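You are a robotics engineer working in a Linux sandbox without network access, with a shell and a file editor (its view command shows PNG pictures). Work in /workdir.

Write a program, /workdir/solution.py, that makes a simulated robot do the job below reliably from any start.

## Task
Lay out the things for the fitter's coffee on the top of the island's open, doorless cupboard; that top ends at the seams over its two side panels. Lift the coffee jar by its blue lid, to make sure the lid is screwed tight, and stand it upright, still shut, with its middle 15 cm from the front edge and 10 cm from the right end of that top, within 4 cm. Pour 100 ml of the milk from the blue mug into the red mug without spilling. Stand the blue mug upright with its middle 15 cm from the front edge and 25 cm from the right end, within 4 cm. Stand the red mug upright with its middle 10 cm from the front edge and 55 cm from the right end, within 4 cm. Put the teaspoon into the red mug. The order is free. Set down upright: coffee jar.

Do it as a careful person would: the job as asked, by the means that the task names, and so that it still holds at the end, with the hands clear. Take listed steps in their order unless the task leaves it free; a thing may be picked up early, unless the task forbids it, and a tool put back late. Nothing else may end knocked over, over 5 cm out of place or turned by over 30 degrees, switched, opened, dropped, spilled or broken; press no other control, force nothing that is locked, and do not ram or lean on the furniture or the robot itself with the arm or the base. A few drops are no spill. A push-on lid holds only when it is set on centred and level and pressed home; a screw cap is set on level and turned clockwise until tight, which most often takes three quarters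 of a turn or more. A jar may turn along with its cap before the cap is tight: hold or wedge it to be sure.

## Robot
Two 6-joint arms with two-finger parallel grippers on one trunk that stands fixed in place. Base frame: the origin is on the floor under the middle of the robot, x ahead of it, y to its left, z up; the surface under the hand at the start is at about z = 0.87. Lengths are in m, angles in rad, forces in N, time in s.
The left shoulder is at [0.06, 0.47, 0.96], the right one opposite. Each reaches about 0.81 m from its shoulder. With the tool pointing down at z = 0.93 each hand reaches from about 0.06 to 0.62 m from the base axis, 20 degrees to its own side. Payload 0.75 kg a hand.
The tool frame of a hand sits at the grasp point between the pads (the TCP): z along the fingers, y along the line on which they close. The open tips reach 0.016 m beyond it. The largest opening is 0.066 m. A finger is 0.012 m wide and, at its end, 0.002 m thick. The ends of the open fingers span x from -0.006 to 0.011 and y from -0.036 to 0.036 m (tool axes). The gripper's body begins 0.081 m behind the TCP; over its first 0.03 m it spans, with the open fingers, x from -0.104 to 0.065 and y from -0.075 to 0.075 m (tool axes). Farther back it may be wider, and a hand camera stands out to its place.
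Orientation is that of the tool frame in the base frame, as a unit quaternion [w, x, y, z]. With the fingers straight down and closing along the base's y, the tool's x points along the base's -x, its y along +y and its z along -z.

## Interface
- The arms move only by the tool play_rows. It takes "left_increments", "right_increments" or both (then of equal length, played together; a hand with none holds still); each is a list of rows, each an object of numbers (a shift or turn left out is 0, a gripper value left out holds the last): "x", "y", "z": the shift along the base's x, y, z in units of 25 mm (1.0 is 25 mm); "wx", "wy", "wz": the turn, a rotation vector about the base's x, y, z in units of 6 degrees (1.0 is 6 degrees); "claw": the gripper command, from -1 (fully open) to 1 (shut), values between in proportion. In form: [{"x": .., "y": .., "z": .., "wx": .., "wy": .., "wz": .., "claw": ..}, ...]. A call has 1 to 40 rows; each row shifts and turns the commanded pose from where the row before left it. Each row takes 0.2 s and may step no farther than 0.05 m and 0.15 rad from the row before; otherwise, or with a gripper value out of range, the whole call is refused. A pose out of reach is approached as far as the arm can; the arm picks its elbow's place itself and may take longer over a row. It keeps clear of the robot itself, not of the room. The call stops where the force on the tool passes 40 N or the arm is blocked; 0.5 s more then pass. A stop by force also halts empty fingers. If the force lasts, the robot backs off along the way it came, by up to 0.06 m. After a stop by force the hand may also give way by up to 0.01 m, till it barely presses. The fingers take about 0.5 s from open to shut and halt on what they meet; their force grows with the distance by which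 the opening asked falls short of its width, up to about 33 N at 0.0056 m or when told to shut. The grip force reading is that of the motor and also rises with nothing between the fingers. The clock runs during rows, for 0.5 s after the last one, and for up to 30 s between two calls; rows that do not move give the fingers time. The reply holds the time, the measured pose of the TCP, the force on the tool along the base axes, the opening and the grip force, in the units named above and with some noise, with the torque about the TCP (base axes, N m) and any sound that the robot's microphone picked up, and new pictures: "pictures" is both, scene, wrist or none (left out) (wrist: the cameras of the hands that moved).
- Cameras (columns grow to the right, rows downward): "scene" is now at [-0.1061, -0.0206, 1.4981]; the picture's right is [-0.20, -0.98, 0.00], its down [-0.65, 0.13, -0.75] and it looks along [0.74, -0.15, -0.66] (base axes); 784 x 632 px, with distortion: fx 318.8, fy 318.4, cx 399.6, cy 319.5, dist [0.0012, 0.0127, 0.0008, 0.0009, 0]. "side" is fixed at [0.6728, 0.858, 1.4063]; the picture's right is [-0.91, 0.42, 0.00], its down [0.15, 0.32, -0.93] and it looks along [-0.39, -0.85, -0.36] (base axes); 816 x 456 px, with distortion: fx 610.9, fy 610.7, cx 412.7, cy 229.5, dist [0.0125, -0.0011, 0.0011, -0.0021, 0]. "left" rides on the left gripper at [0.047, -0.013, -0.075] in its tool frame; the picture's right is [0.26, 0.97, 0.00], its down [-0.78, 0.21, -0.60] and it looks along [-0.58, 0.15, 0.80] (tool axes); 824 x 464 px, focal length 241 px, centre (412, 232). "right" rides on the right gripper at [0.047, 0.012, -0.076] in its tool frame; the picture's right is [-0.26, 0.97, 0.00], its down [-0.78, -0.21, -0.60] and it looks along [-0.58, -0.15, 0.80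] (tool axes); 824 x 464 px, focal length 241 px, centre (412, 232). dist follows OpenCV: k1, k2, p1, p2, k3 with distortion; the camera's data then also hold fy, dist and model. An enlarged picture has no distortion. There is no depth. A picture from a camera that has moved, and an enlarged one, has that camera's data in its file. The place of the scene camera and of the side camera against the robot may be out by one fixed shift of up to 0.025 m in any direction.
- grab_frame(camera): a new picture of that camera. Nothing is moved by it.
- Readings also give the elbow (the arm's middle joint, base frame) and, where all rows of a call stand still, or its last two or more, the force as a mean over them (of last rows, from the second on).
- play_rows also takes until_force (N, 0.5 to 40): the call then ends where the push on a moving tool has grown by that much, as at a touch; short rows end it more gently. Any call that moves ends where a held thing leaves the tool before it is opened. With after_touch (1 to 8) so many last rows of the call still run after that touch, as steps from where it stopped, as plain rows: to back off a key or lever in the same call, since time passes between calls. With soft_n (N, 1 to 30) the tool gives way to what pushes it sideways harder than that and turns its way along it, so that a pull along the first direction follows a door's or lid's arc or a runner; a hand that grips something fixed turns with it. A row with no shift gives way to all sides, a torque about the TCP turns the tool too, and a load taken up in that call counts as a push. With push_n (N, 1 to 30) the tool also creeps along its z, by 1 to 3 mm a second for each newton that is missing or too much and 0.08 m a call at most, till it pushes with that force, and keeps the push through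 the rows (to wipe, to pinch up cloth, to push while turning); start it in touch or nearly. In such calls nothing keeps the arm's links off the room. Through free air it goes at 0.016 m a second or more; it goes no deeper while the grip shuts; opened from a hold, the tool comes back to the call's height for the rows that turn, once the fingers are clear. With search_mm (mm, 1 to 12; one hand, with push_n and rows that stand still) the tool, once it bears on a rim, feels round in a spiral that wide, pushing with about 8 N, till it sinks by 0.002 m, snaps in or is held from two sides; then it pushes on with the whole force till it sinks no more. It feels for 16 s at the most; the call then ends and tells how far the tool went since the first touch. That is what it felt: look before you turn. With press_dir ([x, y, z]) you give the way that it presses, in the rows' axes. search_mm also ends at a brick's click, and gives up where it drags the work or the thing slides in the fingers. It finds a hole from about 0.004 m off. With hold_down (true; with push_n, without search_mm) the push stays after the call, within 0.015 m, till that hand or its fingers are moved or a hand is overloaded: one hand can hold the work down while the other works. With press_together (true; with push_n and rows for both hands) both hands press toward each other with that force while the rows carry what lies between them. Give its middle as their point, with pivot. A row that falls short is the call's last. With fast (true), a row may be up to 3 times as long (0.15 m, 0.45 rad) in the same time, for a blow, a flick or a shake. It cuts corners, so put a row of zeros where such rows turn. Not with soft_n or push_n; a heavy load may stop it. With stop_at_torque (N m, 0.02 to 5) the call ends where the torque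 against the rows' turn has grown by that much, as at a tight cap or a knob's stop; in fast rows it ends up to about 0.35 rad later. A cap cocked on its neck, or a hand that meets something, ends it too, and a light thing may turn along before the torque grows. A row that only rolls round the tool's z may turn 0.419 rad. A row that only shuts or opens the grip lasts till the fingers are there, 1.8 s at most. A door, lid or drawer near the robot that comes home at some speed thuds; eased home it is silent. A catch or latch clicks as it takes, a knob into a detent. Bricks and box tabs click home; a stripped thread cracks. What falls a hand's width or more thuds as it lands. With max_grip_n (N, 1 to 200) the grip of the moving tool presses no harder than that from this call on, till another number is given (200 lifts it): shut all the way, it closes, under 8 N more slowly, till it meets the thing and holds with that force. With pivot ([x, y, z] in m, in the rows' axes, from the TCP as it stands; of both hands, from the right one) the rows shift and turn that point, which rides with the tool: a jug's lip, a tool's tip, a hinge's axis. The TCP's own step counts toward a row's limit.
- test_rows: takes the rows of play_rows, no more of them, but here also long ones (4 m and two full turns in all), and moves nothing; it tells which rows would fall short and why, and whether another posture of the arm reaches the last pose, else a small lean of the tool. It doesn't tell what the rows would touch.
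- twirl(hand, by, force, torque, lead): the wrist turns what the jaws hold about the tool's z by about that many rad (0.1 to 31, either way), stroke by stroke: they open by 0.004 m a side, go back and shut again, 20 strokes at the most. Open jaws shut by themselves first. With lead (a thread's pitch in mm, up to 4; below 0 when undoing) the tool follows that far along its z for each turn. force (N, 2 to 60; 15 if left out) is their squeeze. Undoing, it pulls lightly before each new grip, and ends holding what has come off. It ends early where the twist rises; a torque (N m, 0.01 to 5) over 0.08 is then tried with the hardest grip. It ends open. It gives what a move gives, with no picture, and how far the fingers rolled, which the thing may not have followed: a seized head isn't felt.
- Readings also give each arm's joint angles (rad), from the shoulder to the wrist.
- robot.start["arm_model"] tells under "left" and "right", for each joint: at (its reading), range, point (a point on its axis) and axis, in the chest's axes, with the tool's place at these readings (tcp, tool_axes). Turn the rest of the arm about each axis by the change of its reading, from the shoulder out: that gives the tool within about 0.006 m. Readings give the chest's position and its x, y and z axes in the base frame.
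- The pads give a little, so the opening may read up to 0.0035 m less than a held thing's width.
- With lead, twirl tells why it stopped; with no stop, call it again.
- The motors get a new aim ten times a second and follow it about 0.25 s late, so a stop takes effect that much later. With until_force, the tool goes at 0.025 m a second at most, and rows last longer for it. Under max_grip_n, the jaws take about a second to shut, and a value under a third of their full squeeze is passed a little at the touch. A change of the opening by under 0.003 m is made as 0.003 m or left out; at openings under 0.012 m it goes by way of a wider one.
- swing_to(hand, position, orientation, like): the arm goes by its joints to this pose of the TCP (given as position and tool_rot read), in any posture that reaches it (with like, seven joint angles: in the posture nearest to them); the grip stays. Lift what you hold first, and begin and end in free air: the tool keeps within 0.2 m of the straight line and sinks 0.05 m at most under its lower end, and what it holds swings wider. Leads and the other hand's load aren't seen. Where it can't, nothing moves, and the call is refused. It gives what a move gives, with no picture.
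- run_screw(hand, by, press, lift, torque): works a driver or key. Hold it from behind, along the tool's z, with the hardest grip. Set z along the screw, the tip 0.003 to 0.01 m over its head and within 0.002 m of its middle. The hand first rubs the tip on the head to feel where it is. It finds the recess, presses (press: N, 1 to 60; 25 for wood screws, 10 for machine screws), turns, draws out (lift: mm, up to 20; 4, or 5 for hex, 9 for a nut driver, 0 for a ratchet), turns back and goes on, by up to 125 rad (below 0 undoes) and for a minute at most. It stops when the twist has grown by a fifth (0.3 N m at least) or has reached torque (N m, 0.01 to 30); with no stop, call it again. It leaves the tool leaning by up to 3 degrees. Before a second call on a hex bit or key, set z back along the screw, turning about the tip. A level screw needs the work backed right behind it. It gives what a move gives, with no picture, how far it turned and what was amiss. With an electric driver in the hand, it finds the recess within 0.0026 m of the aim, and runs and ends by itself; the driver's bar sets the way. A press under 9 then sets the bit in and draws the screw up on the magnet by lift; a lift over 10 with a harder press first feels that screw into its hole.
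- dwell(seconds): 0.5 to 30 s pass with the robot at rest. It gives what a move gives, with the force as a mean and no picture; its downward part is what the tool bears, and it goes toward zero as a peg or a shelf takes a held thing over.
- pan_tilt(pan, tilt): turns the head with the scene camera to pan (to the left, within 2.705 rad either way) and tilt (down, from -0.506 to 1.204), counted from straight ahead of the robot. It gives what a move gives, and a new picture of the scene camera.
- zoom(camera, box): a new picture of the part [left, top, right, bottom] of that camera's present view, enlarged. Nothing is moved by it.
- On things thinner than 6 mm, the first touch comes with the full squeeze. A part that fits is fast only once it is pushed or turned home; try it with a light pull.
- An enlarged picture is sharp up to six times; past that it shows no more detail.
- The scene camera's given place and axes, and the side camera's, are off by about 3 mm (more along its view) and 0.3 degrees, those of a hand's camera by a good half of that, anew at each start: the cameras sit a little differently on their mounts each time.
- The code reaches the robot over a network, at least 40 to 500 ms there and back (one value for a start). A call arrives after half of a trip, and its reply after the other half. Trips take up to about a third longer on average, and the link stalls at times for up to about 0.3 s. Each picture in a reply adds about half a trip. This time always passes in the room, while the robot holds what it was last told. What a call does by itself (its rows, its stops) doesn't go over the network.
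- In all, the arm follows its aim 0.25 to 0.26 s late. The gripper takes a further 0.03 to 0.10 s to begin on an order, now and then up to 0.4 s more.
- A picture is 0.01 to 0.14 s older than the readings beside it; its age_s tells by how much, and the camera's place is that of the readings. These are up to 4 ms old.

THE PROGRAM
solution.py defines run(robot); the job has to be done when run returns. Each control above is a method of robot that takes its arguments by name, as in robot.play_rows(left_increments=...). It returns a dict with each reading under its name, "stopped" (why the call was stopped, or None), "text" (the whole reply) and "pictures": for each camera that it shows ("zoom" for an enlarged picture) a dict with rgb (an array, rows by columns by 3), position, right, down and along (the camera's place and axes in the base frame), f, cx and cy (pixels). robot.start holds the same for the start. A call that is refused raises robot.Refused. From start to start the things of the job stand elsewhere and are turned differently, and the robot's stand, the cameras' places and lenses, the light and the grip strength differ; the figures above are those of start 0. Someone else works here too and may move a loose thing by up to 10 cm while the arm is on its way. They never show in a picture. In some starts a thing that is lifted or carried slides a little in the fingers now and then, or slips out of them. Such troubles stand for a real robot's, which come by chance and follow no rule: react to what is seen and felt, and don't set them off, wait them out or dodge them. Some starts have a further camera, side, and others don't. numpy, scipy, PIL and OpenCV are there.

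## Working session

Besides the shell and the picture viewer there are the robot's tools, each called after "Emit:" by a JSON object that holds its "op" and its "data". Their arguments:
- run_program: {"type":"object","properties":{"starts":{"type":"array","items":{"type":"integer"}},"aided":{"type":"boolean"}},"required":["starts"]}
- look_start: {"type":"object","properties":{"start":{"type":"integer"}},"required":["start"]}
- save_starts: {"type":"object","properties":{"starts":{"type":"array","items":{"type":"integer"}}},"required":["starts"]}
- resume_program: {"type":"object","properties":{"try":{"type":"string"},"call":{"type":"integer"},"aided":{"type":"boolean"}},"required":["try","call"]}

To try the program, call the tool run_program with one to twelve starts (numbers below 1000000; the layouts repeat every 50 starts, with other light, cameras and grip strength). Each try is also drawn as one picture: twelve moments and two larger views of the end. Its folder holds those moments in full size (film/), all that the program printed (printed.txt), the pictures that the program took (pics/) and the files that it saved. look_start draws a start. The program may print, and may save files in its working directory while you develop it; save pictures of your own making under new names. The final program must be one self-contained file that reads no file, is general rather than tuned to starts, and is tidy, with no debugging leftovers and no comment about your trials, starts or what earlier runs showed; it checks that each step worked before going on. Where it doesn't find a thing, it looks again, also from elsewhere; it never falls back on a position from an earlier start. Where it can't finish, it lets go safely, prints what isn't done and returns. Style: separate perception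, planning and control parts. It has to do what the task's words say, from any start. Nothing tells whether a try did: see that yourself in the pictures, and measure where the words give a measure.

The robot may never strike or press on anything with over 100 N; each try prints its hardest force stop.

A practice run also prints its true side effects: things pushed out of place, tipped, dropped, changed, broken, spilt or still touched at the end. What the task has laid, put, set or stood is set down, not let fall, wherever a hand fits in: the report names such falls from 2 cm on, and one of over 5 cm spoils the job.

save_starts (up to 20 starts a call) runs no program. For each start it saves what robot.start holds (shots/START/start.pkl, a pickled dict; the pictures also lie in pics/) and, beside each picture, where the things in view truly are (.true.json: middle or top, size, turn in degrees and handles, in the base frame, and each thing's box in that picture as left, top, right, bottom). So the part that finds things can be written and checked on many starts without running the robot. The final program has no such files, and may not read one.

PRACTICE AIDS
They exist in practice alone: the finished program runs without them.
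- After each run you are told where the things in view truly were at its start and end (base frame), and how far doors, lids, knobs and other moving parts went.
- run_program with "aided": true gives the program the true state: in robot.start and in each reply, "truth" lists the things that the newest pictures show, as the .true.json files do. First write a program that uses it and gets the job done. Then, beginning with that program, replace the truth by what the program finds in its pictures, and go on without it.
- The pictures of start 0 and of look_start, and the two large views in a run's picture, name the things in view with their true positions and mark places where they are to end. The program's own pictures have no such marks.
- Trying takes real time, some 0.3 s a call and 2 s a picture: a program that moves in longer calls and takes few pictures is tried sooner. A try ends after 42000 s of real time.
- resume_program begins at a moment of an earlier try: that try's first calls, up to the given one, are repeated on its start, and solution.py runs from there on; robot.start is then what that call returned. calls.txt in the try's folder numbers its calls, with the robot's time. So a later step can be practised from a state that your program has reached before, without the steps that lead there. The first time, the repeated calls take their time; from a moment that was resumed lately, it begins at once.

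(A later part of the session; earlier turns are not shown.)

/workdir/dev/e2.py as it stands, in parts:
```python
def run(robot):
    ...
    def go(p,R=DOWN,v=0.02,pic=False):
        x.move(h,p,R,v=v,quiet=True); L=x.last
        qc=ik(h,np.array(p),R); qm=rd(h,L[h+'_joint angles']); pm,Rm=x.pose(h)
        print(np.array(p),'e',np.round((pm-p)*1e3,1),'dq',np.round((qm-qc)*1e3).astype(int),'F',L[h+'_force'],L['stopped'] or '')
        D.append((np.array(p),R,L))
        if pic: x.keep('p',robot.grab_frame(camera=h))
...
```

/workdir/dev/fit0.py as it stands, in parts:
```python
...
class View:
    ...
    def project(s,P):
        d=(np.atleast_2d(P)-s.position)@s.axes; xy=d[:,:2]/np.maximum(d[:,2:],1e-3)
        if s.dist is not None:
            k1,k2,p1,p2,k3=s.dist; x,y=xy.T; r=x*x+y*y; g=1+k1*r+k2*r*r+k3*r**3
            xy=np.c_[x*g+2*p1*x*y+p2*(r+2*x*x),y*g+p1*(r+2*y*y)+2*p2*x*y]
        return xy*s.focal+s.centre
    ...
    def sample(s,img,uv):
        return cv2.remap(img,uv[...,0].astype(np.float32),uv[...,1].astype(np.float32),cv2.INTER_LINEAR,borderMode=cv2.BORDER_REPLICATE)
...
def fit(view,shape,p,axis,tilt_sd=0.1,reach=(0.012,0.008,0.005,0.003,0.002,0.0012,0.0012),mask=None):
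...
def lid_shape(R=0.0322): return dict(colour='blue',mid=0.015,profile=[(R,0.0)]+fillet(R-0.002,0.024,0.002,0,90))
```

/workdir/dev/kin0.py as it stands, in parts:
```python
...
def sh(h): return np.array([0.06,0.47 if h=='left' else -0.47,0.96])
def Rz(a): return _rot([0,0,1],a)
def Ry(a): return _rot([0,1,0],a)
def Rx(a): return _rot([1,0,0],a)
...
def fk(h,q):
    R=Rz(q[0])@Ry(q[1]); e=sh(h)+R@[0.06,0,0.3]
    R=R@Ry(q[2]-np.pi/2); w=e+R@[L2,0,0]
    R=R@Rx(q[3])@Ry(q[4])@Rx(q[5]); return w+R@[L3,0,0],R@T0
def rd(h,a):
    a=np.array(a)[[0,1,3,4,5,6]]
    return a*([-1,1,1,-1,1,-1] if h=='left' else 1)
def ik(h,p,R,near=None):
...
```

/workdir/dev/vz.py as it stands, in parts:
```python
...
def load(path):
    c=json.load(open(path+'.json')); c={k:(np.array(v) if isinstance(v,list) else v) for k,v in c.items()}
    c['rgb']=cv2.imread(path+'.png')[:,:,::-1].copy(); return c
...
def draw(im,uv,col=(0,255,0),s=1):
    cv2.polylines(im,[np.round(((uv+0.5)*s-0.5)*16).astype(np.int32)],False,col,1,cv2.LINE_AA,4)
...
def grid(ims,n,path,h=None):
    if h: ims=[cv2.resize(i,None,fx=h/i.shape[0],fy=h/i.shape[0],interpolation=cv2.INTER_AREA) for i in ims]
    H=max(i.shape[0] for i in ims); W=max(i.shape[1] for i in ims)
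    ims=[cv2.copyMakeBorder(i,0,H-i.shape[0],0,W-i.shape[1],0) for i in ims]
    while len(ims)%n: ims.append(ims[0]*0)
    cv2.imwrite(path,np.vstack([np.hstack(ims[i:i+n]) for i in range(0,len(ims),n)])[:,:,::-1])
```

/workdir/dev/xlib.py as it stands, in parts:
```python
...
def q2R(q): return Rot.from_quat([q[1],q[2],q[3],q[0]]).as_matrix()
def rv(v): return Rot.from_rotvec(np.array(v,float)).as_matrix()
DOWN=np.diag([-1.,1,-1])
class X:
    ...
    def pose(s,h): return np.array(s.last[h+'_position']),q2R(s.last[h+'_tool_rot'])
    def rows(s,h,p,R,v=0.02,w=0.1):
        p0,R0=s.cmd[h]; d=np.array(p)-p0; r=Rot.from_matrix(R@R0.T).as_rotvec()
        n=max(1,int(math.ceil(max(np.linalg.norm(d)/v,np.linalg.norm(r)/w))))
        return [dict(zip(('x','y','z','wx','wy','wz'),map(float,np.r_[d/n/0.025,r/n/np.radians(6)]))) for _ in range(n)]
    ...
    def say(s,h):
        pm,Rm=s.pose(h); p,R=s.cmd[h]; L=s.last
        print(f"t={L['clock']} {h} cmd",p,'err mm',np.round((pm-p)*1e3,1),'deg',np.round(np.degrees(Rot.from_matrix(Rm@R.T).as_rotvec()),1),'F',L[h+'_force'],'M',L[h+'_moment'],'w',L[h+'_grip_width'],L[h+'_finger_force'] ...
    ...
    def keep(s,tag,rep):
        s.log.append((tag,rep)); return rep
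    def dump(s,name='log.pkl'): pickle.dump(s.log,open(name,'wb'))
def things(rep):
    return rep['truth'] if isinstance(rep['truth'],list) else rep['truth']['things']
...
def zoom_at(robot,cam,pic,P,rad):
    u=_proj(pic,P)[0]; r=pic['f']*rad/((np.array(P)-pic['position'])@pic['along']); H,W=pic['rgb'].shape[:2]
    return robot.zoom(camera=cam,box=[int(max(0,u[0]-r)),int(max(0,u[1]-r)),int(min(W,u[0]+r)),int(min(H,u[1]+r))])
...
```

View /workdir/v.png

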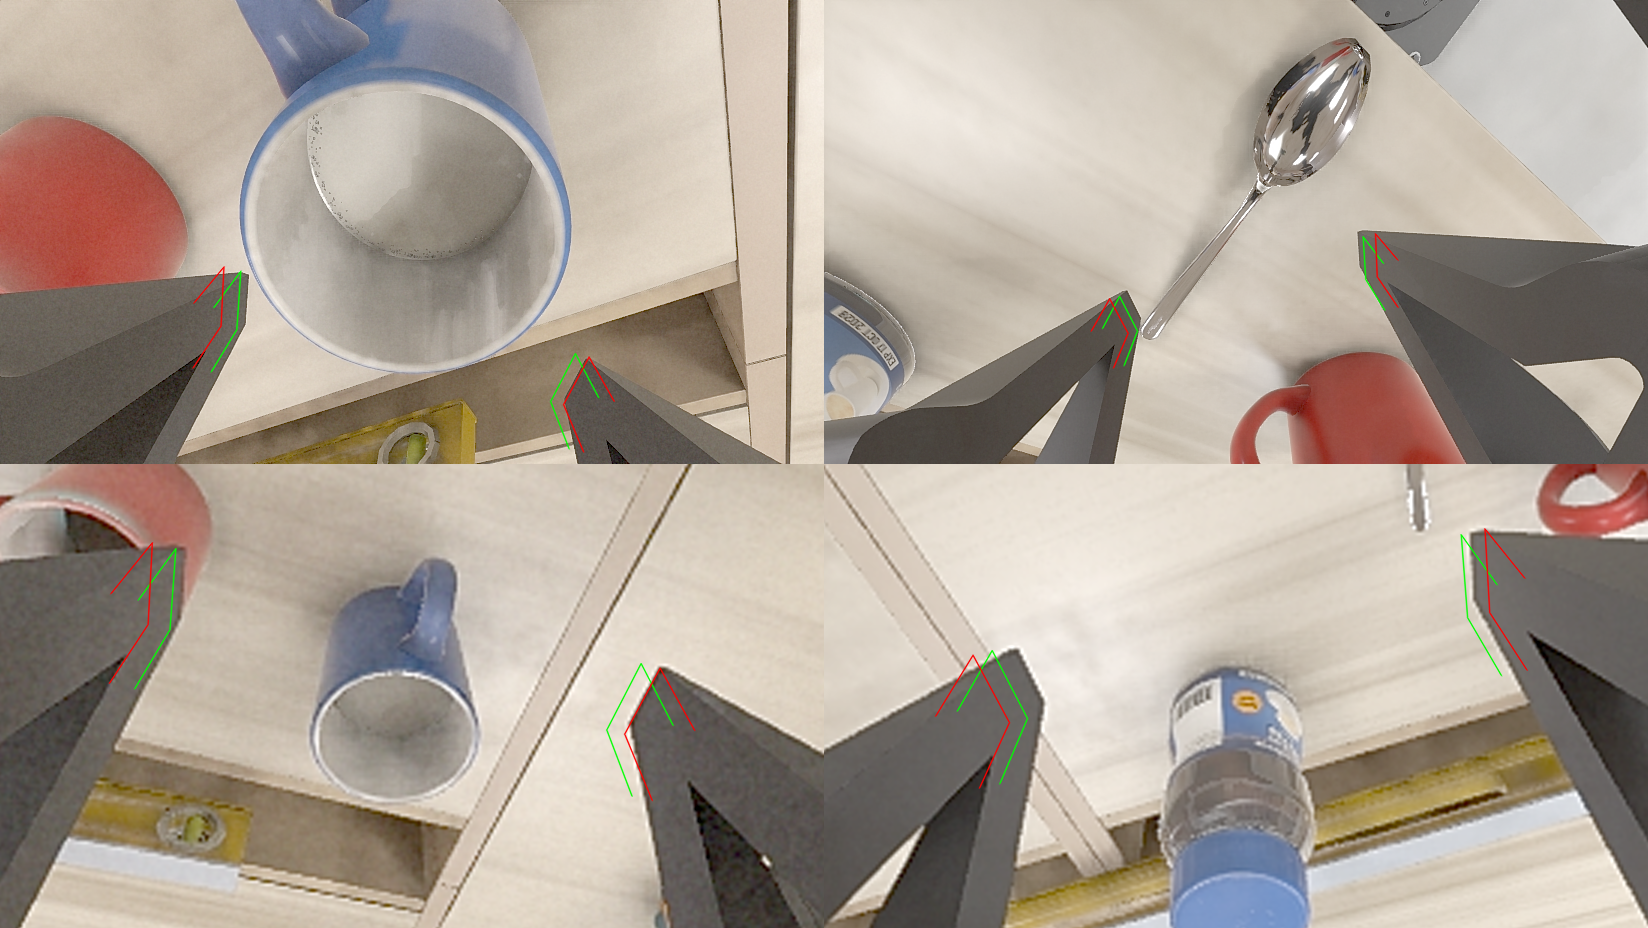

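```bash
cd /workdir; cat > dev/t.py <<'E'
exec(open('dev/xlib.py').read());exec(open('dev/vz.py').read());exec(open('dev/fit0.py').read())
ims=[]
for h in('left','right'):
  acc=0
  for s in range(20):
    st=pickle.load(open(f'shots/{s}/start.pkl','rb'))
    v=View(st['pictures'][h]); p=np.array(st[h+'_position']); R=q2R(st[h+'_tool_rot'])
    g=v.rgb.max(2); acc=acc+(g<55)
    if s<7: print(h,s,np.round((v.position-p)@R*1e3,1),np.round(R.T@v.axes[:,2],3),v.focal[0],v.centre,v.dist, np.median(g[300:330,150:200]) if h=='left' else np.median(g[300:330,620:670]), st[h+'_grip_width'])
  ims.append(np.dstack([(acc*255/20).astype(np.uint8)]*3))
grid(ims,2,'v.png')
E
python3 dev/t.py
```

```text
left 0 [ 46.9 -11.8 -76. ] [-0.575  0.154  0.803] 240.7 [411.5 231.5] None 15.0 0.066
left 1 [ 47.3 -11.9 -75.6] [-0.579  0.154  0.801] 240.7 [411.5 231.5] None 18.0 0.0659
left 2 [ 46.9 -11.9 -75.8] [-0.577  0.153  0.802] 240.7 [411.5 231.5] None 23.0 0.066
left 3 [ 47.3 -12.1 -75.9] [-0.577  0.154  0.802] 240.7 [411.5 231.5] None 19.0 0.066
left 4 [ 46.5 -12.2 -76.1] [-0.575  0.154  0.803] 240.7 [411.5 231.5] None 21.0 0.066
left 5 [ 47.6 -12.4 -76.2] [-0.575  0.153  0.804] 240.7 [411.5 231.5] None 17.0 0.066
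left 6 [ 47.2 -12.9 -75.9] [-0.577  0.151  0.803] 240.7 [411.5 231.5] None 13.0 0.0659
right 0 [ 45.2  12.9 -75.8] [-0.577 -0.152  0.803] 240.7 [411.5 231.5] None 29.0 0.066
right 1 [ 45.2  12.4 -75.8] [-0.579 -0.151  0.802] 240.7 [411.5 231.5] None 30.0 0.0659
right 2 [ 44.5  13.2 -76. ] [-0.577 -0.153  0.802] 240.7 [411.5 231.5] None 30.0 0.066
right 3 [ 45.3  14.  -75.4] [-0.577 -0.152  0.802] 240.7 [411.5 231.5] None 28.0 0.066
right 4 [ 44.7  11.9 -75.8] [-0.575 -0.153  0.804] 240.7 [411.5 231.5] None 25.0 0.066
right 5 [ 48.1  14.7 -75.8] [-0.577 -0.153  0.802] 240.7 [411.5 231.5] None 26.0 0.066
right 6 [ 49.4  11.3 -75.7] [-0.577 -0.155  0.802] 240.7 [411.5 231.5] None 29.0 0.0659
```

View /workdir/v.png

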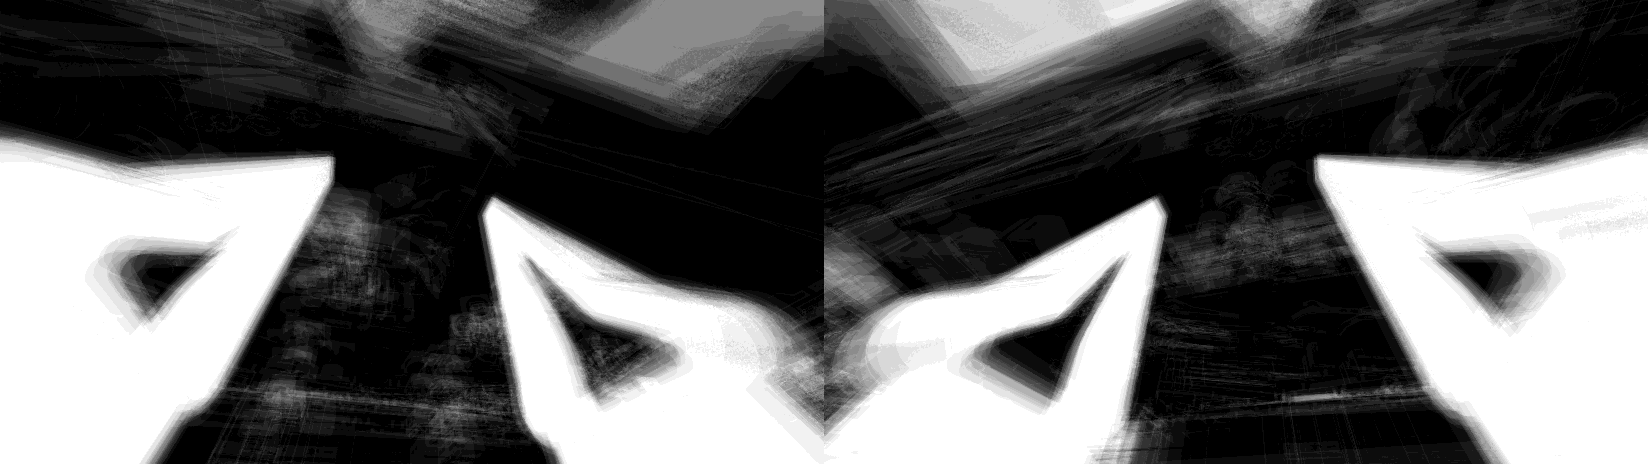

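```bash
cd /workdir; cat > dev/t.py <<'E'
exec(open('dev/xlib.py').read());exec(open('dev/vz.py').read());exec(open('dev/fit0.py').read())
from scipy.optimize import least_squares
views=[]
for h in('left','right'):
  for s in range(20):
    st=pickle.load(open(f'shots/{s}/start.pkl','rb'))
    v=View(st['pictures'][h]); p=np.array(st[h+'_position']); R=q2R(st[h+'_tool_rot'])
    v.position=(v.position-p)@R; v.axes=R.T@v.axes; v.given=v.position.copy(); v.g=v.rgb.mean(2); v.hand=h; views.append(v)
for h in ('left','right'):
    A=np.array([v.given for v in views if v.hand==h]); print(h,A.mean(0)*1e3,A.std(0)*1e3, np.degrees(np.std([Rot.from_matrix(v.axes).as_rotvec() for v in views if v.hand==h],axis=0)))
def corners(a,sg):
    x0,x1,g0,t0,x2,x3,g1,t1=a
    return np.array([[x,sg*y,z] for z,xs,ys in((0.016,(x0,x1),(g0,g0+t0)),(-0.02,(x2,x3),(g1,g1+t1))) for x in xs for y in ys])
def pts(v,a):
    out=[]
    for sg in(-1,1):
        C=corners(a,sg); uv=v.project(C); hl=cv2.convexHull(uv.astype(np.float32),returnPoints=False)[:,0]
        for i,j in zip(hl,np.roll(hl,-1)):
            if i>=4 and j>=4: continue
            d=uv[j]-uv[i]; L=np.linalg.norm(d)
            if L<9: continue
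            n=np.array([d[1],-d[0]])/L; n*=np.sign(n@(uv[i]-uv.mean(0)))
            for f in np.linspace(0.2,0.85,8) if i<4 else np.linspace(0.15,0.8,8): out.append((sg,i,j,f,n))
    return out
def P3(a,o):
    C={s:corners(a,s) for s in(-1,1)}; return np.array([C[s][i]*(1-f)+C[s][j]*f for s,i,j,f,n in o])
a=np.array([-0.006,0.005,0.0335,0.002,-0.012,0.012,0.036,0.018]); T=np.array([v.given for v in views])
for reach in(12,8,5,3,3):
    obs=[]
    for v,t in zip(views,T):
        v.position=t; o=pts(v,a); uv=v.project(P3(a,o)); N=np.array([k[4] for k in o]); tt=np.arange(-reach-2,reach+2.1,.5)
        pr=v.sample(v.g,uv[:,None]+tt[None,:,None]*N[:,None]); g=ndimage.gaussian_filter1d(pr,1.5,axis=1,order=1); g[:,abs(tt)>reach]=0
        i=np.argmax(g/(pr+10),1); m=g*(abs(tt[None]-tt[i][:,None])<=2.1); m=np.maximum(m-.4*m.max(1,keepdims=True),0); off=(m*tt).sum(1)/(m.sum(1)+1e-9)
        obs.append((o,uv+off[:,None]*N,N,np.clip(g.max(1)/8,0,1)))
    def res(x,vs=range(40)):
        r=[]
        for k in vs:
            v=views[k]; v.position=x[8+3*k:11+3*k]/1e3; o,e,N,w=obs[k]
            r.append(((v.project(P3(x[:8]/1e3,o))-e)*N).sum(1)*w); r.append((v.position-v.given)/0.002)
        return np.concatenate(r)
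    S=least_squares(res,np.r_[a,T.ravel()]*1e3,loss='soft_l1',f_scale=0.7,max_nfev=4); a=S.x[:8]/1e3; T=S.x[8:].reshape(-1,3)/1e3
    print(a*1e3,np.median(abs(S.fun)))
G=np.array([v.given for v in views])
for sl in(slice(0,20),slice(20,40)): print(T[sl].mean(0)*1e3,T[sl].std(0)*1e3,(T-G)[sl].std(0)*1e3)
ims=[]
for k in(0,21):
    v=views[k]; v.position=T[k]; im=(255*(v.rgb/255.)**0.5).astype(np.uint8); im=cv2.resize(im,None,fx=3,fy=3,interpolation=cv2.INTER_CUBIC)
    for u in v.project(P3(a,pts(v,a))): cv2.circle(im,tuple(np.round(u*3+1).astype(int)),1,(255,0,0),-1)
    ims.append(im[400:864,724:1748])
grid(ims,2,'v.png',h=380)
E
time python3 dev/t.py
```

```text
left [ 47.1309 -12.4206 -75.8982] [0.3967 0.3975 0.1673] [0.0902 0.0858 0.057 ]
right [ 46.9717  12.5293 -75.7145] [1.7141 1.4986 0.1568] [0.0975 0.0789 0.0592]
[ -6.    5.   33.5   2.  -12.   12.   36.   18. ] 2.9942853354103045
[ -4.4533   8.6003  33.4526   3.1665 -13.2006  14.6931  36.4265  18.9123] 1.6376753095698016
[ -3.1365   6.9028  33.1792   2.7493 -13.5366  13.5255  36.0393  18.6173] 0.8906291122398272
[ -2.6583   7.6684  33.1765   3.0086 -13.7533  14.272   36.1976  18.874 ] 0.5654071738383948
[ -2.4368   7.247   33.1375   2.846  -13.8802  13.4624  36.0905  18.556 ] 0.4855615814095912
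[ 46.7221 -12.3441 -75.9873] [1.3788 0.9036 0.6791] [1.4226 0.8954 0.6628]
[ 47.1245  12.4147 -75.8326] [1.3145 0.7946 0.4836] [1.5418 1.5259 0.4658]
real	0m7.828s
user	0m8.244s
sys	0m0.379s
```

View /workdir/v.png

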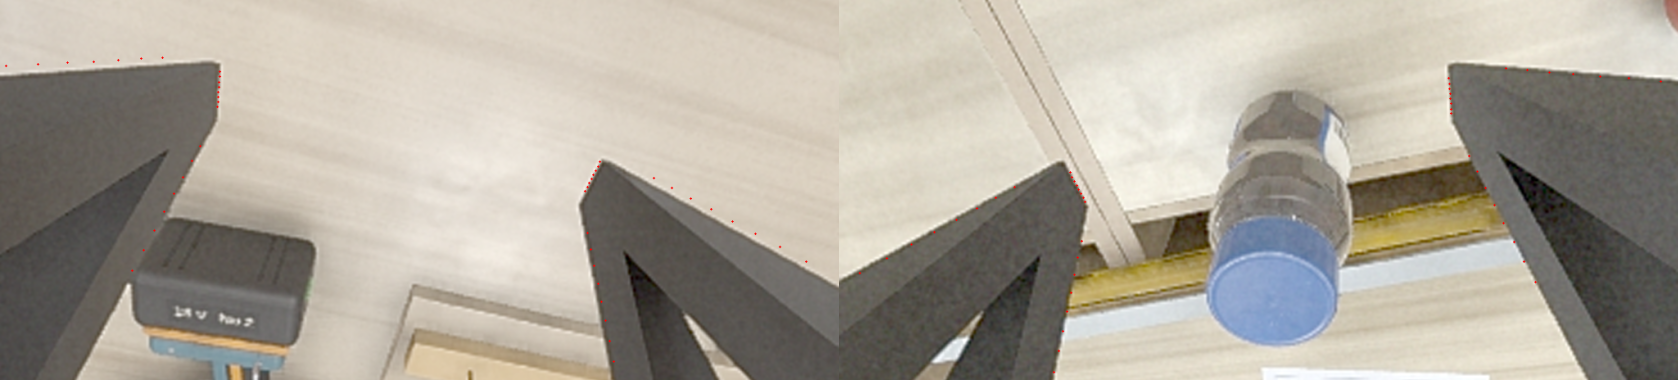

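```bash
cd /workdir; python3 - <<'E'
s=open('dev/t.py').read()
s=s.replace("x0,x1,g0,t0,x2,x3,g1,t1=a\n","x0,x1,g0,t0,x2,x3,g1,t1=a[:8] if sg<0 else a[8:]\n")
s=s.replace("a=np.array([-0.006,0.005,0.0335,0.002,-0.012,0.012,0.036,0.018])","a=np.array([-0.003,0.007,0.0332,0.002,-0.013,0.013,0.036,0.018]*2)")
s=s.replace("x[8+3*k:11+3*k]","x[16+3*k:19+3*k]").replace("x[:8]","x[:16]").replace("x[8:]","x[16:]").replace("max_nfev=4","max_nfev=12,x_scale=1.0").replace("(12,8,5,3,3)","(12,8,8,5,5,3,3)")
s=s.replace("        return np.concatenate(r)","        r.append((x[[3,11]]-2)*3); r.append((x[[6,14]]-36)*1)\n        return np.concatenate(r)")
open('dev/t_finger.py','w').write(s)
E
time python3 dev/t_finger.py | tail -4
```

```text
[ -1.6904   8.1461  32.9936   2.2044 -14.8827  14.6581  36.6977  16.7019  -1.6273   8.1763  33.1465   2.0422 -14.327   15.4698  36.5206  14.1147] 0.12962477061806177
[ -1.6946   8.1455  32.9932   2.2065 -14.8783  14.6569  36.6952  16.7042  -1.6289   8.1764  33.1474   2.0426 -14.3161  15.4731  36.5147  14.1074] 0.1273224226331804
[ 47.1706 -12.2672 -75.7687] [1.531  0.8833 1.2897] [1.5906 0.8762 1.2712]
[ 47.0682  12.428  -75.6486] [1.2207 1.2082 1.7728] [2.4705 2.2234 1.7445]
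real	0m29.634s
user	0m33.005s
sys	0m0.347s
```

```bash
cd /workdir; cat >> dev/kin0.py <<'E'
def jac(h,q):
    R0=Rz(q[0]); R1=R0@Ry(q[1]); e=sh(h)+R1@[0.06,0,0.3]; R2=R1@Ry(q[2]-np.pi/2); w=e+R2@[L2,0,0]
    R3=R2@Rx(q[3]); R4=R3@Ry(q[4]); p=w+R4@[L3,0,0]
    ax=np.array([[0,0,1],R0[:,1],R0[:,1],R2[:,0],R3[:,1],R4[:,0]]); o=np.array([sh(h),sh(h),e,w,w,w])
    return np.vstack([np.cross(ax,p-o).T,ax.T]),e,w,p,ax,o
E
cat > dev/t.py <<'E'
exec(open('dev/xlib.py').read()); exec(open('dev/kin0.py').read())
D=[r for t,r in pickle.load(open('runs/003_start0/log.pkl','rb')) if t=='D'][0]
E=[];TA=[];G=[];DQ=[];h='left';qp=None
for p,R,L in D:
    qc=ik(h,p,R); q=rd(h,L[h+'_joint angles']); pm=np.array(L[h+'_position'])
    J,e,w,t,ax,o=jac(h,q); tau=J.T@np.r_[L[h+'_force'],L[h+'_moment']]
    g=lambda pt,j: np.cross(pt-o[j],[0,0,-1])@ax[j]
    E.append(q-qc);TA.append(tau);G.append([[g(e,j)*(j<2),g(w,j)*(j<3),g(t,j)] for j in range(6)]); DQ.append(q-qp if qp is not None else q*0); qp=q
E,TA,G,DQ=map(np.array,(E,TA,G,DQ))
for j in range(6):
    A=np.c_[TA[:,j],G[:,j],np.ones(len(E))]; c=np.linalg.solve(A.T@A+1e-4*np.eye(5),A.T@E[:,j]); r=E[:,j]-A@c
    print(j,'kp',round(1/c[0],1),c[1:]*1e3,'rms',round(r.std()*1e3,1),'tau when moving +',np.round(np.percentile(TA[DQ[:,j]>0.003,j],[10,50,90]),2) if (DQ[:,j]>0.003).any() else '', '-',np.round(np.percentile(TA[DQ[:,j]<-0.003,j],[10,50,90]),2))
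import matplotlib; matplotlib.use('Agg'); import matplotlib.pyplot as plt
f,a=plt.subplots(3,1,figsize=(13,8))
for k,j in enumerate((1,2,4)):
    a[k].plot(E[:,j]*1e3,'.-',label='e'); a[k].plot(np.clip(DQ[:,j]*1e3,-15,15),'x',label='dq'); a[k].plot(TA[:,j]*(4 if j<3 else 25),label='tau'); a[k].grid()
plt.legend(); plt.tight_layout(); plt.savefig('v.png',dpi=80)
E
python3 dev/t.py
```

```text
0 kp 140.9 [ 0.     0.     0.    -2.373] rms 3.0 tau when moving + [-0.38 -0.24 -0.03] - [0.06 0.26 0.55]
1 kp -421.1 [-818.1803 1034.9165  -51.0099 -292.3322] rms 12.7 tau when moving + [-1.5   1.04  3.21] - [-0.61 -0.07  2.26]
2 kp 451.5 [   0.     1056.38     -2.3356 -310.2943] rms 5.3 tau when moving + [-5.77 -3.77 -2.22] - [4.31 4.72 6.14]Traceback (most recent call last):
  File "/workdir/dev/t.py", line 12, in <module>
    print(j,'kp',round(1/c[0],1),c[1:]*1e3,'rms',round(r.std()*1e3,1),'tau when moving +',np.round(np.percentile(TA[DQ[:,j]>0.003,j],[10,50,90]),2) if (DQ[:,j]>0.003).any() else '', '-',np.round(np.percentile(TA[DQ[:,j]<-0.003,j],[10,50,90]),2))
                                                                                                                                                                                                   ~~~~~~~~~~~~~^^^^^^^^^^^^^^^^^^^^^^^^^^^^^^^^^
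    return _quantile_unchecked(
        a, q, axis, out, overwrite_input, method, keepdims, weights)
    return _ureduce(a,
                    func=_quantile_ureduce_func,
    ...<5 lines>...
                    overwrite_input=overwrite_input,
                    method=method)
    r = func(a, **kwargs)
    result = _quantile(arr,
                       quantiles=q,
    ...<2 lines>...
                       out=out,
                       weights=wgt)
    slices_having_nans = np.isnan(arr[-1, ...])
                                  ~~~^^^^^^^^^
IndexError: index -1 is out of bounds for axis 0 with size 0
```

```bash
cd /workdir; cat > dev/e4.py <<'E'
def run(robot):
    x=X(robot); h='right'; D=[]
    def swing(p,R):
        q=Rot.from_matrix(R).as_quat(); x.last=robot.swing_to(hand=h,position=list(map(float,p)),orientation=[float(q[3]),*map(float,q[:3])]); x.cmd[h]=(np.array(p,float),R); x.say(h)
    def jgo(qc,extra=0):
        p,R=fk(h,qc); rows=x.rows(h,p,R,0.02)+[{}]*extra; x.last=robot.play_rows(right_increments=rows); x.cmd[h]=(p,R)
        q=rd(h,x.last[h+'_joint angles']); qq=ik(h,*x.pose(h)); D.append((qc.copy(),q,qq,x.last['clock'])); return qq
    for p,R in (([0.45,-0.25,1.10],Rz(0.5)@Ry(-0.3)@DOWN),([0.30,-0.35,0.95],Rz(0.5)@DOWN)):
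        swing(p,R); qc=ik(h,p,R); jgo(qc); x.say(h)
        for k in range(4): jgo(qc,4)
        x.say(h)
        for sg in(1,-1,1):
            for k in range(12 if k!=3 else 6):
                qc=qc+sg*np.array([2,6,-5,2,2,2])*1e-3; jgo(qc)
            for k in range(3): jgo(qc,4)
            k=0
    print(x.last['text'][-300:])
    x.keep('D',D); x.dump()
E
cat dev/xlib.py dev/kin0.py dev/e4.py > solution.py
cat > dev/t.py <<'E'
exec(open('dev/xlib.py').read()); import glob
D=[r for t,r in pickle.load(open(sorted(glob.glob('runs/*/log.pkl'))[-1],'rb')) if t=='D'][0]
qc=np.array([d[0] for d in D]); q=np.array([d[2] for d in D]); t=np.array([d[3] for d in D])
import matplotlib; matplotlib.use('Agg'); import matplotlib.pyplot as plt
f,a=plt.subplots(6,2,figsize=(15,11)); n=len(D)//2
for c,sl in enumerate((slice(0,n),slice(n,None))):
  for j in range(6):
    a[j,c].plot(t[sl],(qc[sl,j]-qc[sl,j][0])*1e3,'.-'); a[j,c].plot(t[sl],(q[sl,j]-qc[sl,j][0])*1e3,'.-');a[j,c].plot(t[sl],(q[sl,j]-qc[sl,j])*1e3,'-'); a[j,c].grid()
plt.tight_layout(); plt.savefig('v.png',dpi=80)
E
```

```text
(no output)
```

Emit:
{"op": "run_program", "data": {"starts": [2]}}

```text
start 2: the program ran to its end; ended at 94 s after 90 calls; force stops 0; side effects: none; picture: runs/005_start2/film.png
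truly, at the start (base frame, m): coffee jar middle [0.484, -0.261, 0.951], turned -163.0 degrees; island open cupboard top top [0.4, -0.075, 0.87], turned -90.0 degrees; mug middle [0.402, 0.14, 0.917], turned 180.0 degrees; mug middle [0.392, -0.024, 0.917], turned -84.0 degrees; teaspoon middle [0.339, -0.12, 0.877], turned 175.0 degrees; lid middle [0.484, -0.261, 1.023], turned -163.0 degrees
truly, at the end (base frame, m): coffee jar middle [0.484, -0.261, 0.951], turned -163.0 degrees; island open cupboard top top [0.4, -0.075, 0.87], turned -90.0 degrees; mug middle [0.402, 0.14, 0.917], turned 180.0 degrees; mug middle [0.392, -0.024, 0.917], turned -84.0 degrees; teaspoon middle [0.339, -0.12, 0.877], turned 175.0 degrees; lid middle [0.484, -0.261, 1.023], turned -163.0 degrees; long spirit level middle [0.599, -0.511, 0.898], turned 92.0 degrees
t=1.5 right cmd [ 0.45 -0.25  1.1 ] err mm [-1.9  1.5 -1.2] deg [-0.2  0.4 -0.2] F [2.9, 1.7, 7.6] M [-0.1, 0.4, -0.01] w 0.066 0.2 stop None
t=2.2 right cmd [ 0.45 -0.25  1.1 ] err mm [-1.5  1.3 -2. ] deg [-0.2  0.4 -0.2] F [2.9, 2.6, 8.4] M [-0.16, 0.43, -0.02] w 0.066 0.0 stop None
t=8.6 right cmd [ 0.45 -0.25  1.1 ] err mm [-1.3  0.7 -3.7] deg [-0.2  0.6 -0.2] F [-0.8, 0.8, 4.3] M [-0.09, 0.3, 0.0] w 0.066 0.0 stop None
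t=48.7 right cmd [ 0.3  -0.35  0.95] err mm [-0.2  1.1 -5.6] deg [-0.8  1.4 -0. ] F [11.8, 7.1, 2.7] M [-0.17, 0.39, -0.05] w 0.066 0.0 stop None
t=49.5 right cmd [ 0.3  -0.35  0.95] err mm [-0.6  0.2 -5.9] deg [-0.8  1.4 -0.2] F [11.5, 7.0, 2.0] M [-0.14, 0.33, -0.04] w 0.066 0.1 stop None
t=56.0 right cmd [ 0.3  -0.35  0.95] err mm [-1.4  0.1 -6.4] deg [-0.9  1.6 -0.3] F [8.3, 4.3, -1.6] M [-0.08, 0.24, -0.03] w 0.066 0.2 stop None
_joint angles: [0.471, -0.188, 0.0, 2.173, 0.012, 1.185, -0.031]
right_elbow: [0.0622, -0.4692, 1.2662]
right joints allow a turn about the tool's z of: [2.967, -2.967]
chest position: [-0.0, 0.0001, 0.96]
chest axes: [[1.0, 0.0, 0.0], [0.0, 1.0, 0.0], [0.0, 0.0, 1.0]]
head pan, tilt: [-0.03, 0.688]
```

```bash
cd /workdir; python3 dev/t.py
```

```text
Traceback (most recent call last):
  File "/workdir/dev/t.py", line 4, in <module>
    import matplotlib; matplotlib.use('Agg'); import matplotlib.pyplot as plt
    ^^^^^^^^^^^^^^^^^
ModuleNotFoundError: No module named 'matplotlib'
```

View /workdir/v.png

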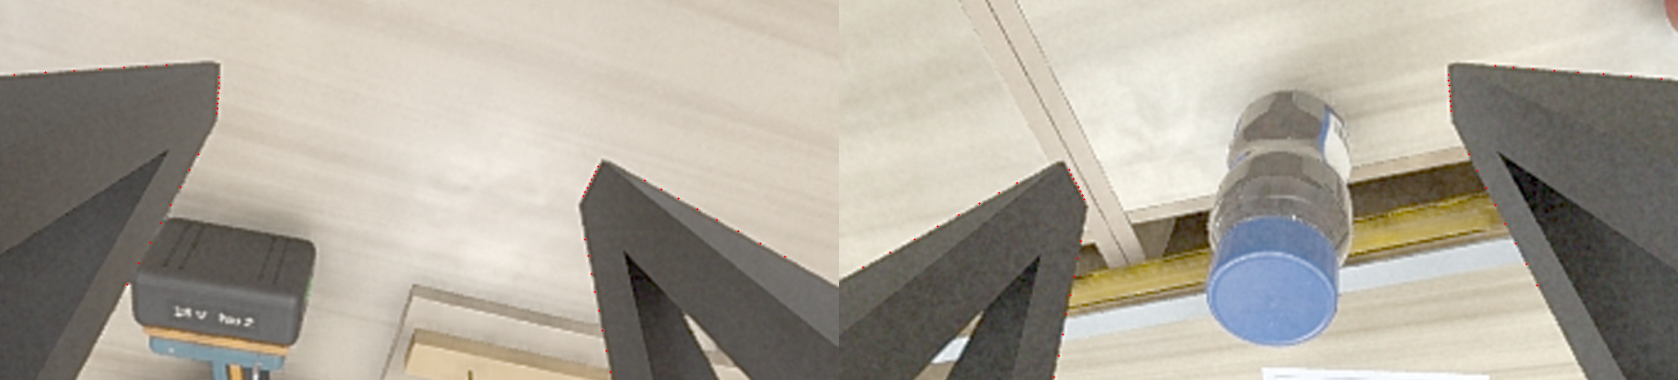

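```bash
cd /workdir; cat >> dev/vz.py <<'E'
def plot(series,W=600,H=170,title=''):
    im=np.full((H,W,3),255,np.uint8); xs=np.concatenate([np.asarray(s[0],float) for s in series]); ys=np.concatenate([np.asarray(s[1],float) for s in series])
    x0,x1,y0,y1=xs.min(),xs.max()+1e-9,np.nanmin(ys),np.nanmax(ys)+1e-9
    f=lambda x,y:np.c_[40+(np.asarray(x)-x0)/(x1-x0)*(W-50),H-15-(np.asarray(y)-y0)/(y1-y0)*(H-25)]
    def ticks(a,b,n):
        s=10**np.floor(np.log10((b-a)/n)); s*=[k for k in(1,2,5,10) if (b-a)/(s*k)<=n][0]; return np.arange(np.ceil(a/s)*s,b,s)
    for y in ticks(y0,y1,7):
        v=int(f([x0],[y])[0,1]); cv2.line(im,(40,v),(W,v),(220,220,220)); cv2.putText(im,f'{y:.4g}',(0,v+4),0,0.35,(0,0,0))
    for x in ticks(x0,x1,12):
        v=int(f([x],[y0])[0,0]); cv2.line(im,(v,0),(v,H-15),(230,230,230)); cv2.putText(im,f'{x:.4g}',(v-8,H-3),0,0.35,(0,0,0))
    for s,c in zip(series,[(0,0,255),(255,0,0),(0,150,0),(200,0,200),(0,170,200),(0,0,0)]*5):
        uv=f(s[0],s[1]); uv=uv[np.isfinite(uv).all(1)]
        if len(s)<3: draw(im,uv,c)
        if len(uv)<200 or len(s)>2:
            for u in uv: cv2.circle(im,tuple(u.astype(int)),2,c,-1)
    cv2.putText(im,title,(45,12),0,0.4,(0,0,0)); return im
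E
cat > dev/t.py <<'E'
exec(open('dev/xlib.py').read()); exec(open('dev/vz.py').read()); import glob
D=[r for t,r in pickle.load(open(sorted(glob.glob('runs/*/log.pkl'))[-1],'rb')) if t=='D'][0]
qc=np.array([d[0] for d in D]); q=np.array([d[2] for d in D]); t=np.array([d[3] for d in D]); n=len(D)//2
grid([plot([(t[sl],(qc[sl,j]-qc[sl,j][0])*1e3),(t[sl],(q[sl,j]-qc[sl,j][0])*1e3),(t[sl],(q[sl,j]-qc[sl,j])*1e3)],title=f'j{j}') for j in range(6) for sl in (slice(0,n),slice(n,None))],2,'v.png')
E
python3 dev/t.py
```

```text
(no output)
```

View /workdir/v.png

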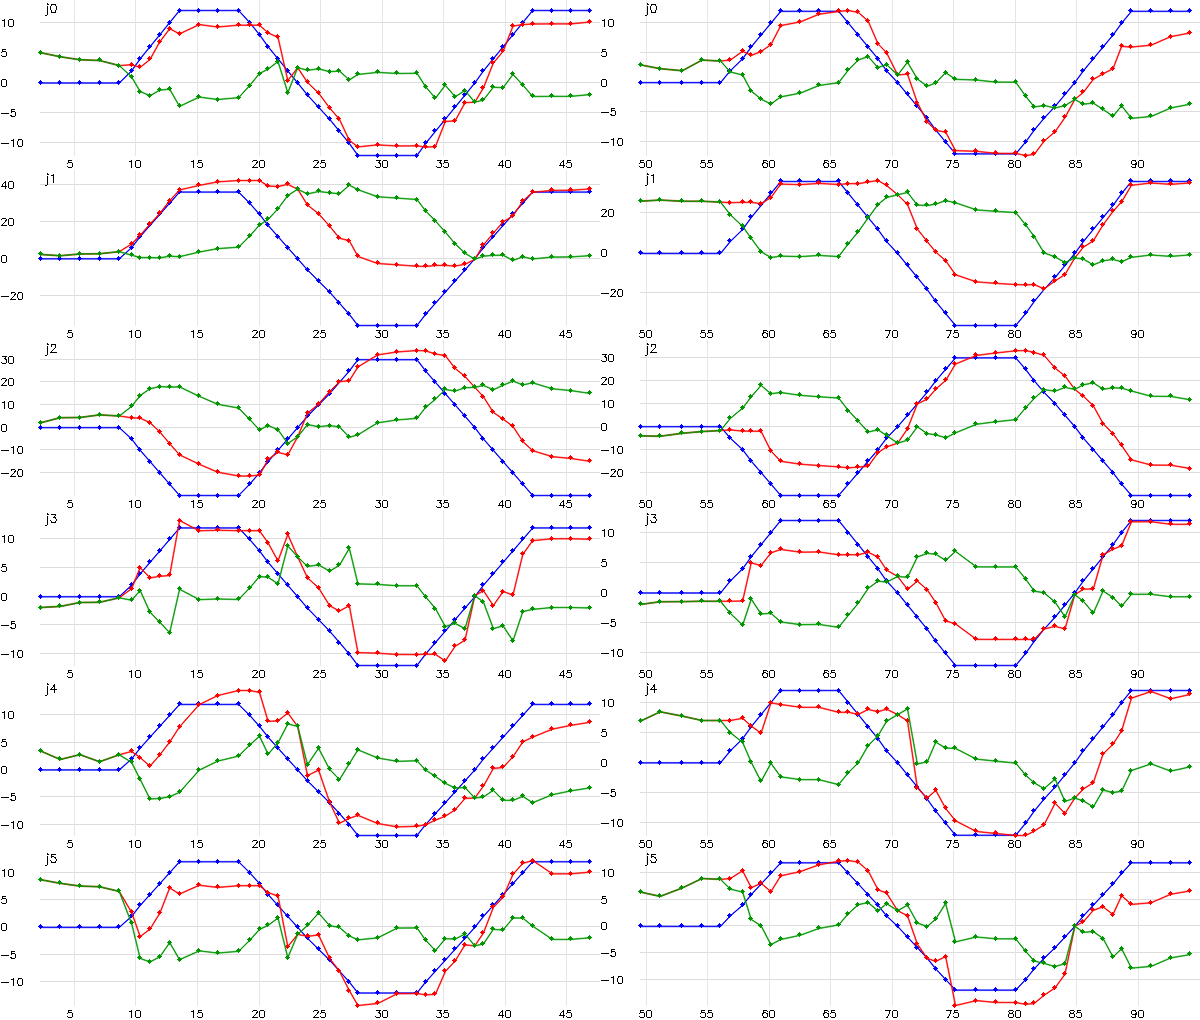

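```bash
cd /workdir; cat > dev/ctl0.py <<'E'
def T(p,R=np.eye(3)):
    M=np.eye(4); M[:3,:3]=R; M[:3,3]=p; return M
def sft(M,d): M=M.copy(); M[:3,3]+=d; return M
def ang(A,B): return Rot.from_matrix(B[:3,:3]@A[:3,:3].T).as_rotvec()
def between(A,B,step=0.02,turn=0.1):
    d=B[:3,3]-A[:3,3]; r=ang(A,B); n=max(1,int(np.ceil(max(np.linalg.norm(d)/step,np.linalg.norm(r)/turn))))
    return [T(A[:3,3]+d*k/n,rv(r*k/n)@A[:3,:3]) for k in range(1,n+1)]
FING=np.array([[x,y,z] for z,xs,ys in((0.016,(-0.0017,0.0082),(0.0,0.0021)),(-0.02,(-0.0146,0.015),(0.0035,0.019))) for x in xs for y in ys])
class Arm:
    def __init__(s,robot,h):
        s.r=robot; s.h=h; s.load=0.; s.q=rd(h,robot.start[h+'_joint angles']); s.take(robot.start); lo,hi=s.band(s.q); s.cmd=s.q-(lo+hi)/2
        v=View(robot.start['pictures'][h]); s.pic=robot.start['pictures'][h]; s.given=np.linalg.inv(s.pose)@T(v.position,v.axes); s.mount=s.given.copy()
    def take(s,L):
        s.L=L; s.pose=T(L[s.h+'_position'],q2R(L[s.h+'_tool_rot'])); q=rd(s.h,L[s.h+'_joint angles']); k=ik(s.h,s.pose[:3,3],s.pose[:3,:3],q); s.q=k if k is not None and abs(k-q).max()<0.02 else q
    def band(s,q):
        J,e,w,p,_,_=jac(s.h,q); r=np.hypot(*(w-sh(s.h))[:2]); g=-J[2]*9.8*s.load/np.array([43,265,227,78,37,10.4])
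        lo=np.array([-3,-1,-3,-3,-3,-3.])*1e-3; hi=np.array([3,80*r,16,3,3,3])*1e-3
        return lo+np.minimum(g*1.6,g*0.3),hi+np.maximum(g*1.6,g*0.3)
    def play(s,poses,claw=None,still=0,**k):
        lo,hi=s.band(s.q); e=np.clip(s.q-s.cmd,lo,hi); cmds=[s.q-e]; q=s.q; ref=q.copy(); f=(e-lo)/(hi-lo)
        for P in poses:
            q=ik(s.h,P[:3,3],P[:3,:3],q); d=q-ref; mv=abs(d)>0.001; f=np.where(mv,d<0,f); ref=np.where(mv,q,ref); lo,hi=s.band(q); cmds.append(q-lo-f*(hi-lo))
        C=[T(*fk(s.h,c)) for c in cmds]; rows=[]
        for A,B in zip(C,C[1:]):
            W=[A]+between(A,B,0.048,0.145)
            rows+=[dict(zip(('x','y','z','wx','wy','wz'),map(float,np.r_[(b[:3,3]-a[:3,3])/0.025,ang(a,b)/np.radians(6)]))) for a,b in zip(W,W[1:])]
        rows+=[{} for _ in range(still)]
        if claw is not None: rows[0]['claw']=claw
        for i in range(0,len(rows),40):
            s.take(s.r.play_rows(**{s.h+'_increments':rows[i:i+40]},**k))
            if s.L['stopped']: break
        s.cmd=cmds[-1]
        if s.L['stopped']: print('STOP',s.L['stopped']); s.cmd=s.q-(lo+hi)/2
    def move(s,P,step=0.02,turn=0.1,tol=None,tag='',**k):
        s.play(between(s.pose,P,step,turn),**k); e0=(s.pose-P)[:3,3]*1e3; n=0
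        while tol and n<5 and np.linalg.norm((s.pose-P)[:3,3])>tol and not s.L['stopped']: s.play([P]); n+=1
        L=s.L; h=s.h
        print(f"{L['clock']} {tag} {h[0]} e0",np.round(e0,1),n,np.round((s.pose-P)[:3,3]*1e3,1),np.round(np.degrees(ang(P,s.pose)),1),'F',L[h+'_force'],'w',L[h+'_grip_width'],L[h+'_finger_force'])
    def grip(s,c,**k):
        s.play([],claw=c,still=4,**k); L=s.L; print(L['clock'],'grip',c,L[s.h+'_grip_width'],L[s.h+'_finger_force'],L[s.h+'_force'])
    def look(s,P,rad):
        C=s.pose@s.mount; d=(np.array(P)-C[:3,3])@C[:3,:3]; u=240.7*d[:2]/d[2]+[412,232]; r=240.7*rad/d[2]
        pic=s.r.zoom(camera=s.h,box=[int(max(0,u[0]-r)),int(max(0,u[1]-r)),int(min(824,u[0]+r)),int(min(464,u[1]+r))])['pictures']['zoom']
        v=View(pic); v.tool=T(v.position,v.axes)@np.linalg.inv(s.given); C=v.tool@s.mount; v.position=C[:3,3]; v.axes=C[:3,:3]; return v
    def calibrate(s,v=None):
        if v is None: v=View(s.pic)
        v.position=s.mount[:3,3].copy(); v.axes=s.mount[:3,:3]; g=v.rgb.mean(2); p0=v.position.copy(); z=v.focal[0]/240.7
        for reach in np.array((14,10,6,4,3,3))*z:
            Q=[];N=[]
            for sg in(-1,1):
                C=(FING+[0,0.0331,0])*[1,sg,1]; uv=v.project(C); hl=cv2.convexHull(uv.astype(np.float32),returnPoints=False)[:,0]
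                for i,j in zip(hl,np.roll(hl,-1)):
                    i,j=min(i,j),max(i,j); d=uv[j]-uv[i]; L=np.linalg.norm(d)
                    if i>=4 or L<9*z: continue
                    n=np.array([d[1],-d[0]])/L; n*=np.sign(n@(uv[i]-uv.mean(0)))
                    for f in (np.linspace(0.2,0.8,10) if j<4 else np.linspace(0.06,0.5,10)): Q.append(C[i]*(1-f)+C[j]*f); N.append(n)
            Q,N=np.array(Q),np.array(N); uv=v.project(Q); tt=np.arange(-reach-2,reach+2.1,.5)
            pr=v.sample(g,uv[:,None]+tt[None,:,None]*N[:,None]); d=ndimage.gaussian_filter1d(pr,1.5,axis=1,order=1); d[:,abs(tt)>reach]=0
            i=np.argmax(d/(pr+10),1); m=d*(abs(tt[None]-tt[i][:,None])<=2.1); m=np.maximum(m-.4*m.max(1,keepdims=True),0); off=(m*tt).sum(1)/(m.sum(1)+1e-9); w=np.clip(d.max(1)/8,0,1)
            J=np.stack([((v.project(Q-1e-5*e)-uv)*N).sum(1)/1e-5 for e in np.eye(3)],1); x=np.zeros(3)
            for k in range(8):
                W=w/(1+((off-J@x)/(reach*0.15*(1+3*.5**k)))**2)**2/z**2; x=np.linalg.solve(J.T@(W[:,None]*J)+np.eye(3)/0.003**2,J.T@(W*off)+(p0-v.position)/0.003**2)
            v.position=v.position+x
        s.mount[:3,3]=v.position; print('mount',(v.position-s.given[:3,3])*1e3,np.median(abs(off-J@x)))
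def save(v,name,f=None):
    im=v.rgb.astype(np.uint8).copy()
    if f:
        for a in v.project(f['Q']): cv2.circle(im,tuple(np.round(a).astype(int)),1,(255,255,0),-1)
    cv2.imwrite(name+'.png',im[:,:,::-1])
def truth(L):
    Tt=things(L); o={}
    for t in Tt:
        if t['name'] in('lid','coffee jar','teaspoon'): o[t['name']]=t
    o['mugs']=[t for t in Tt if t['name']=='mug']; return o
def brief(L,n): 
    t=truth(L).get(n); return t and [(k['centre'],k['yaw'],k['tilt']) for k in (t if isinstance(t,list) else [t])]
E
cat > dev/e5.py <<'E'
def run(robot):
    A=Arm(robot,'right'); A.calibrate(); P=robot.start['pictures']; tr=truth(robot.start)
    lid=np.array(tr['lid']['centre']); d=lid-sh('right'); az=math.atan2(d[1],d[0]); out=np.array([np.cos(az),np.sin(az),0]); r=np.hypot(*d[:2])
    R=Rz(az)@Ry(-max(0.15,(r-0.42)/0.2*0.8))@DOWN; tip=np.array([0.0032,0,0.013])
    at=lambda p:T(p-R@tip,R)
    def see(n):
        nonlocal lid
        v=A.look(lid,0.06); f=fit(v,lid_shape(),lid-[0,0,0.013],[0,0,1],tilt_sd=0.001,reach=(0.012,0.008,0.004)); f=fit(v,lid_shape(),f['p'],[0,0,1],tilt_sd=0.03); lid=f['p']+0.013*f['axis']
        print('lid',lid,np.degrees(f['axis'][:2]),round(f['good'],2),'rel tip mm',np.round(((lid-v.tool[:3,3])@v.tool[:3,:3]-tip)*1e3,1)); save(v,n,f)
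    def sc(n):
        L=zoom_at(robot,'side',P['side'],lid-[0,0,0.04],0.11); print('  true',brief(L,'lid'),brief(L,'coffee jar'))
    A.move(at(lid+[0,0,0.07]),tag='hover'); see('a0')
    A.move(at(lid-0.015*out+[0,0,0.027]),step=0.008,tol=0.001); see('a1')
    A.move(at(lid-0.015*out+[0,0,-0.004]),step=0.005,tol=0.001); see('a2'); sc(0)
    A.move(at(lid-0.008*out+[0,0,-0.004]),step=0.002); see('a3'); sc(0)
    A.move(at(lid+[0,0,-0.004]),step=0.002); see('a4'); sc(0)
    A.grip(1); see('a5'); sc(0)
    A.load=0.5
    A.move(sft(A.pose,[0,0,0.02]),step=0.005,tol=0.001); see('a6'); sc(0)
    print(A.L['text'][-200:])
    A.move(sft(A.pose,[-0.06,-0.06,0.0]),step=0.01,tol=0.001); lid=A.pose[:3,3]+A.pose[:3,:3]@tip; see('a7'); sc(0)
    for k in range(7): A.move(sft(A.pose,[0,0,-0.004]),step=0.002); 
    lid=A.pose[:3,3]+A.pose[:3,:3]@tip; sc(0)
    A.load=0; A.grip(-1); see('a8'); sc(0)
    A.move(sft(A.pose,-0.02*out),step=0.004); sc(0)
    A.move(sft(A.pose,[0,0,0.05]),step=0.01); sc(0)
E
cat dev/xlib.py dev/kin0.py dev/fit0.py dev/ctl0.py dev/e5.py > solution.py
```

```text
(no output)
```

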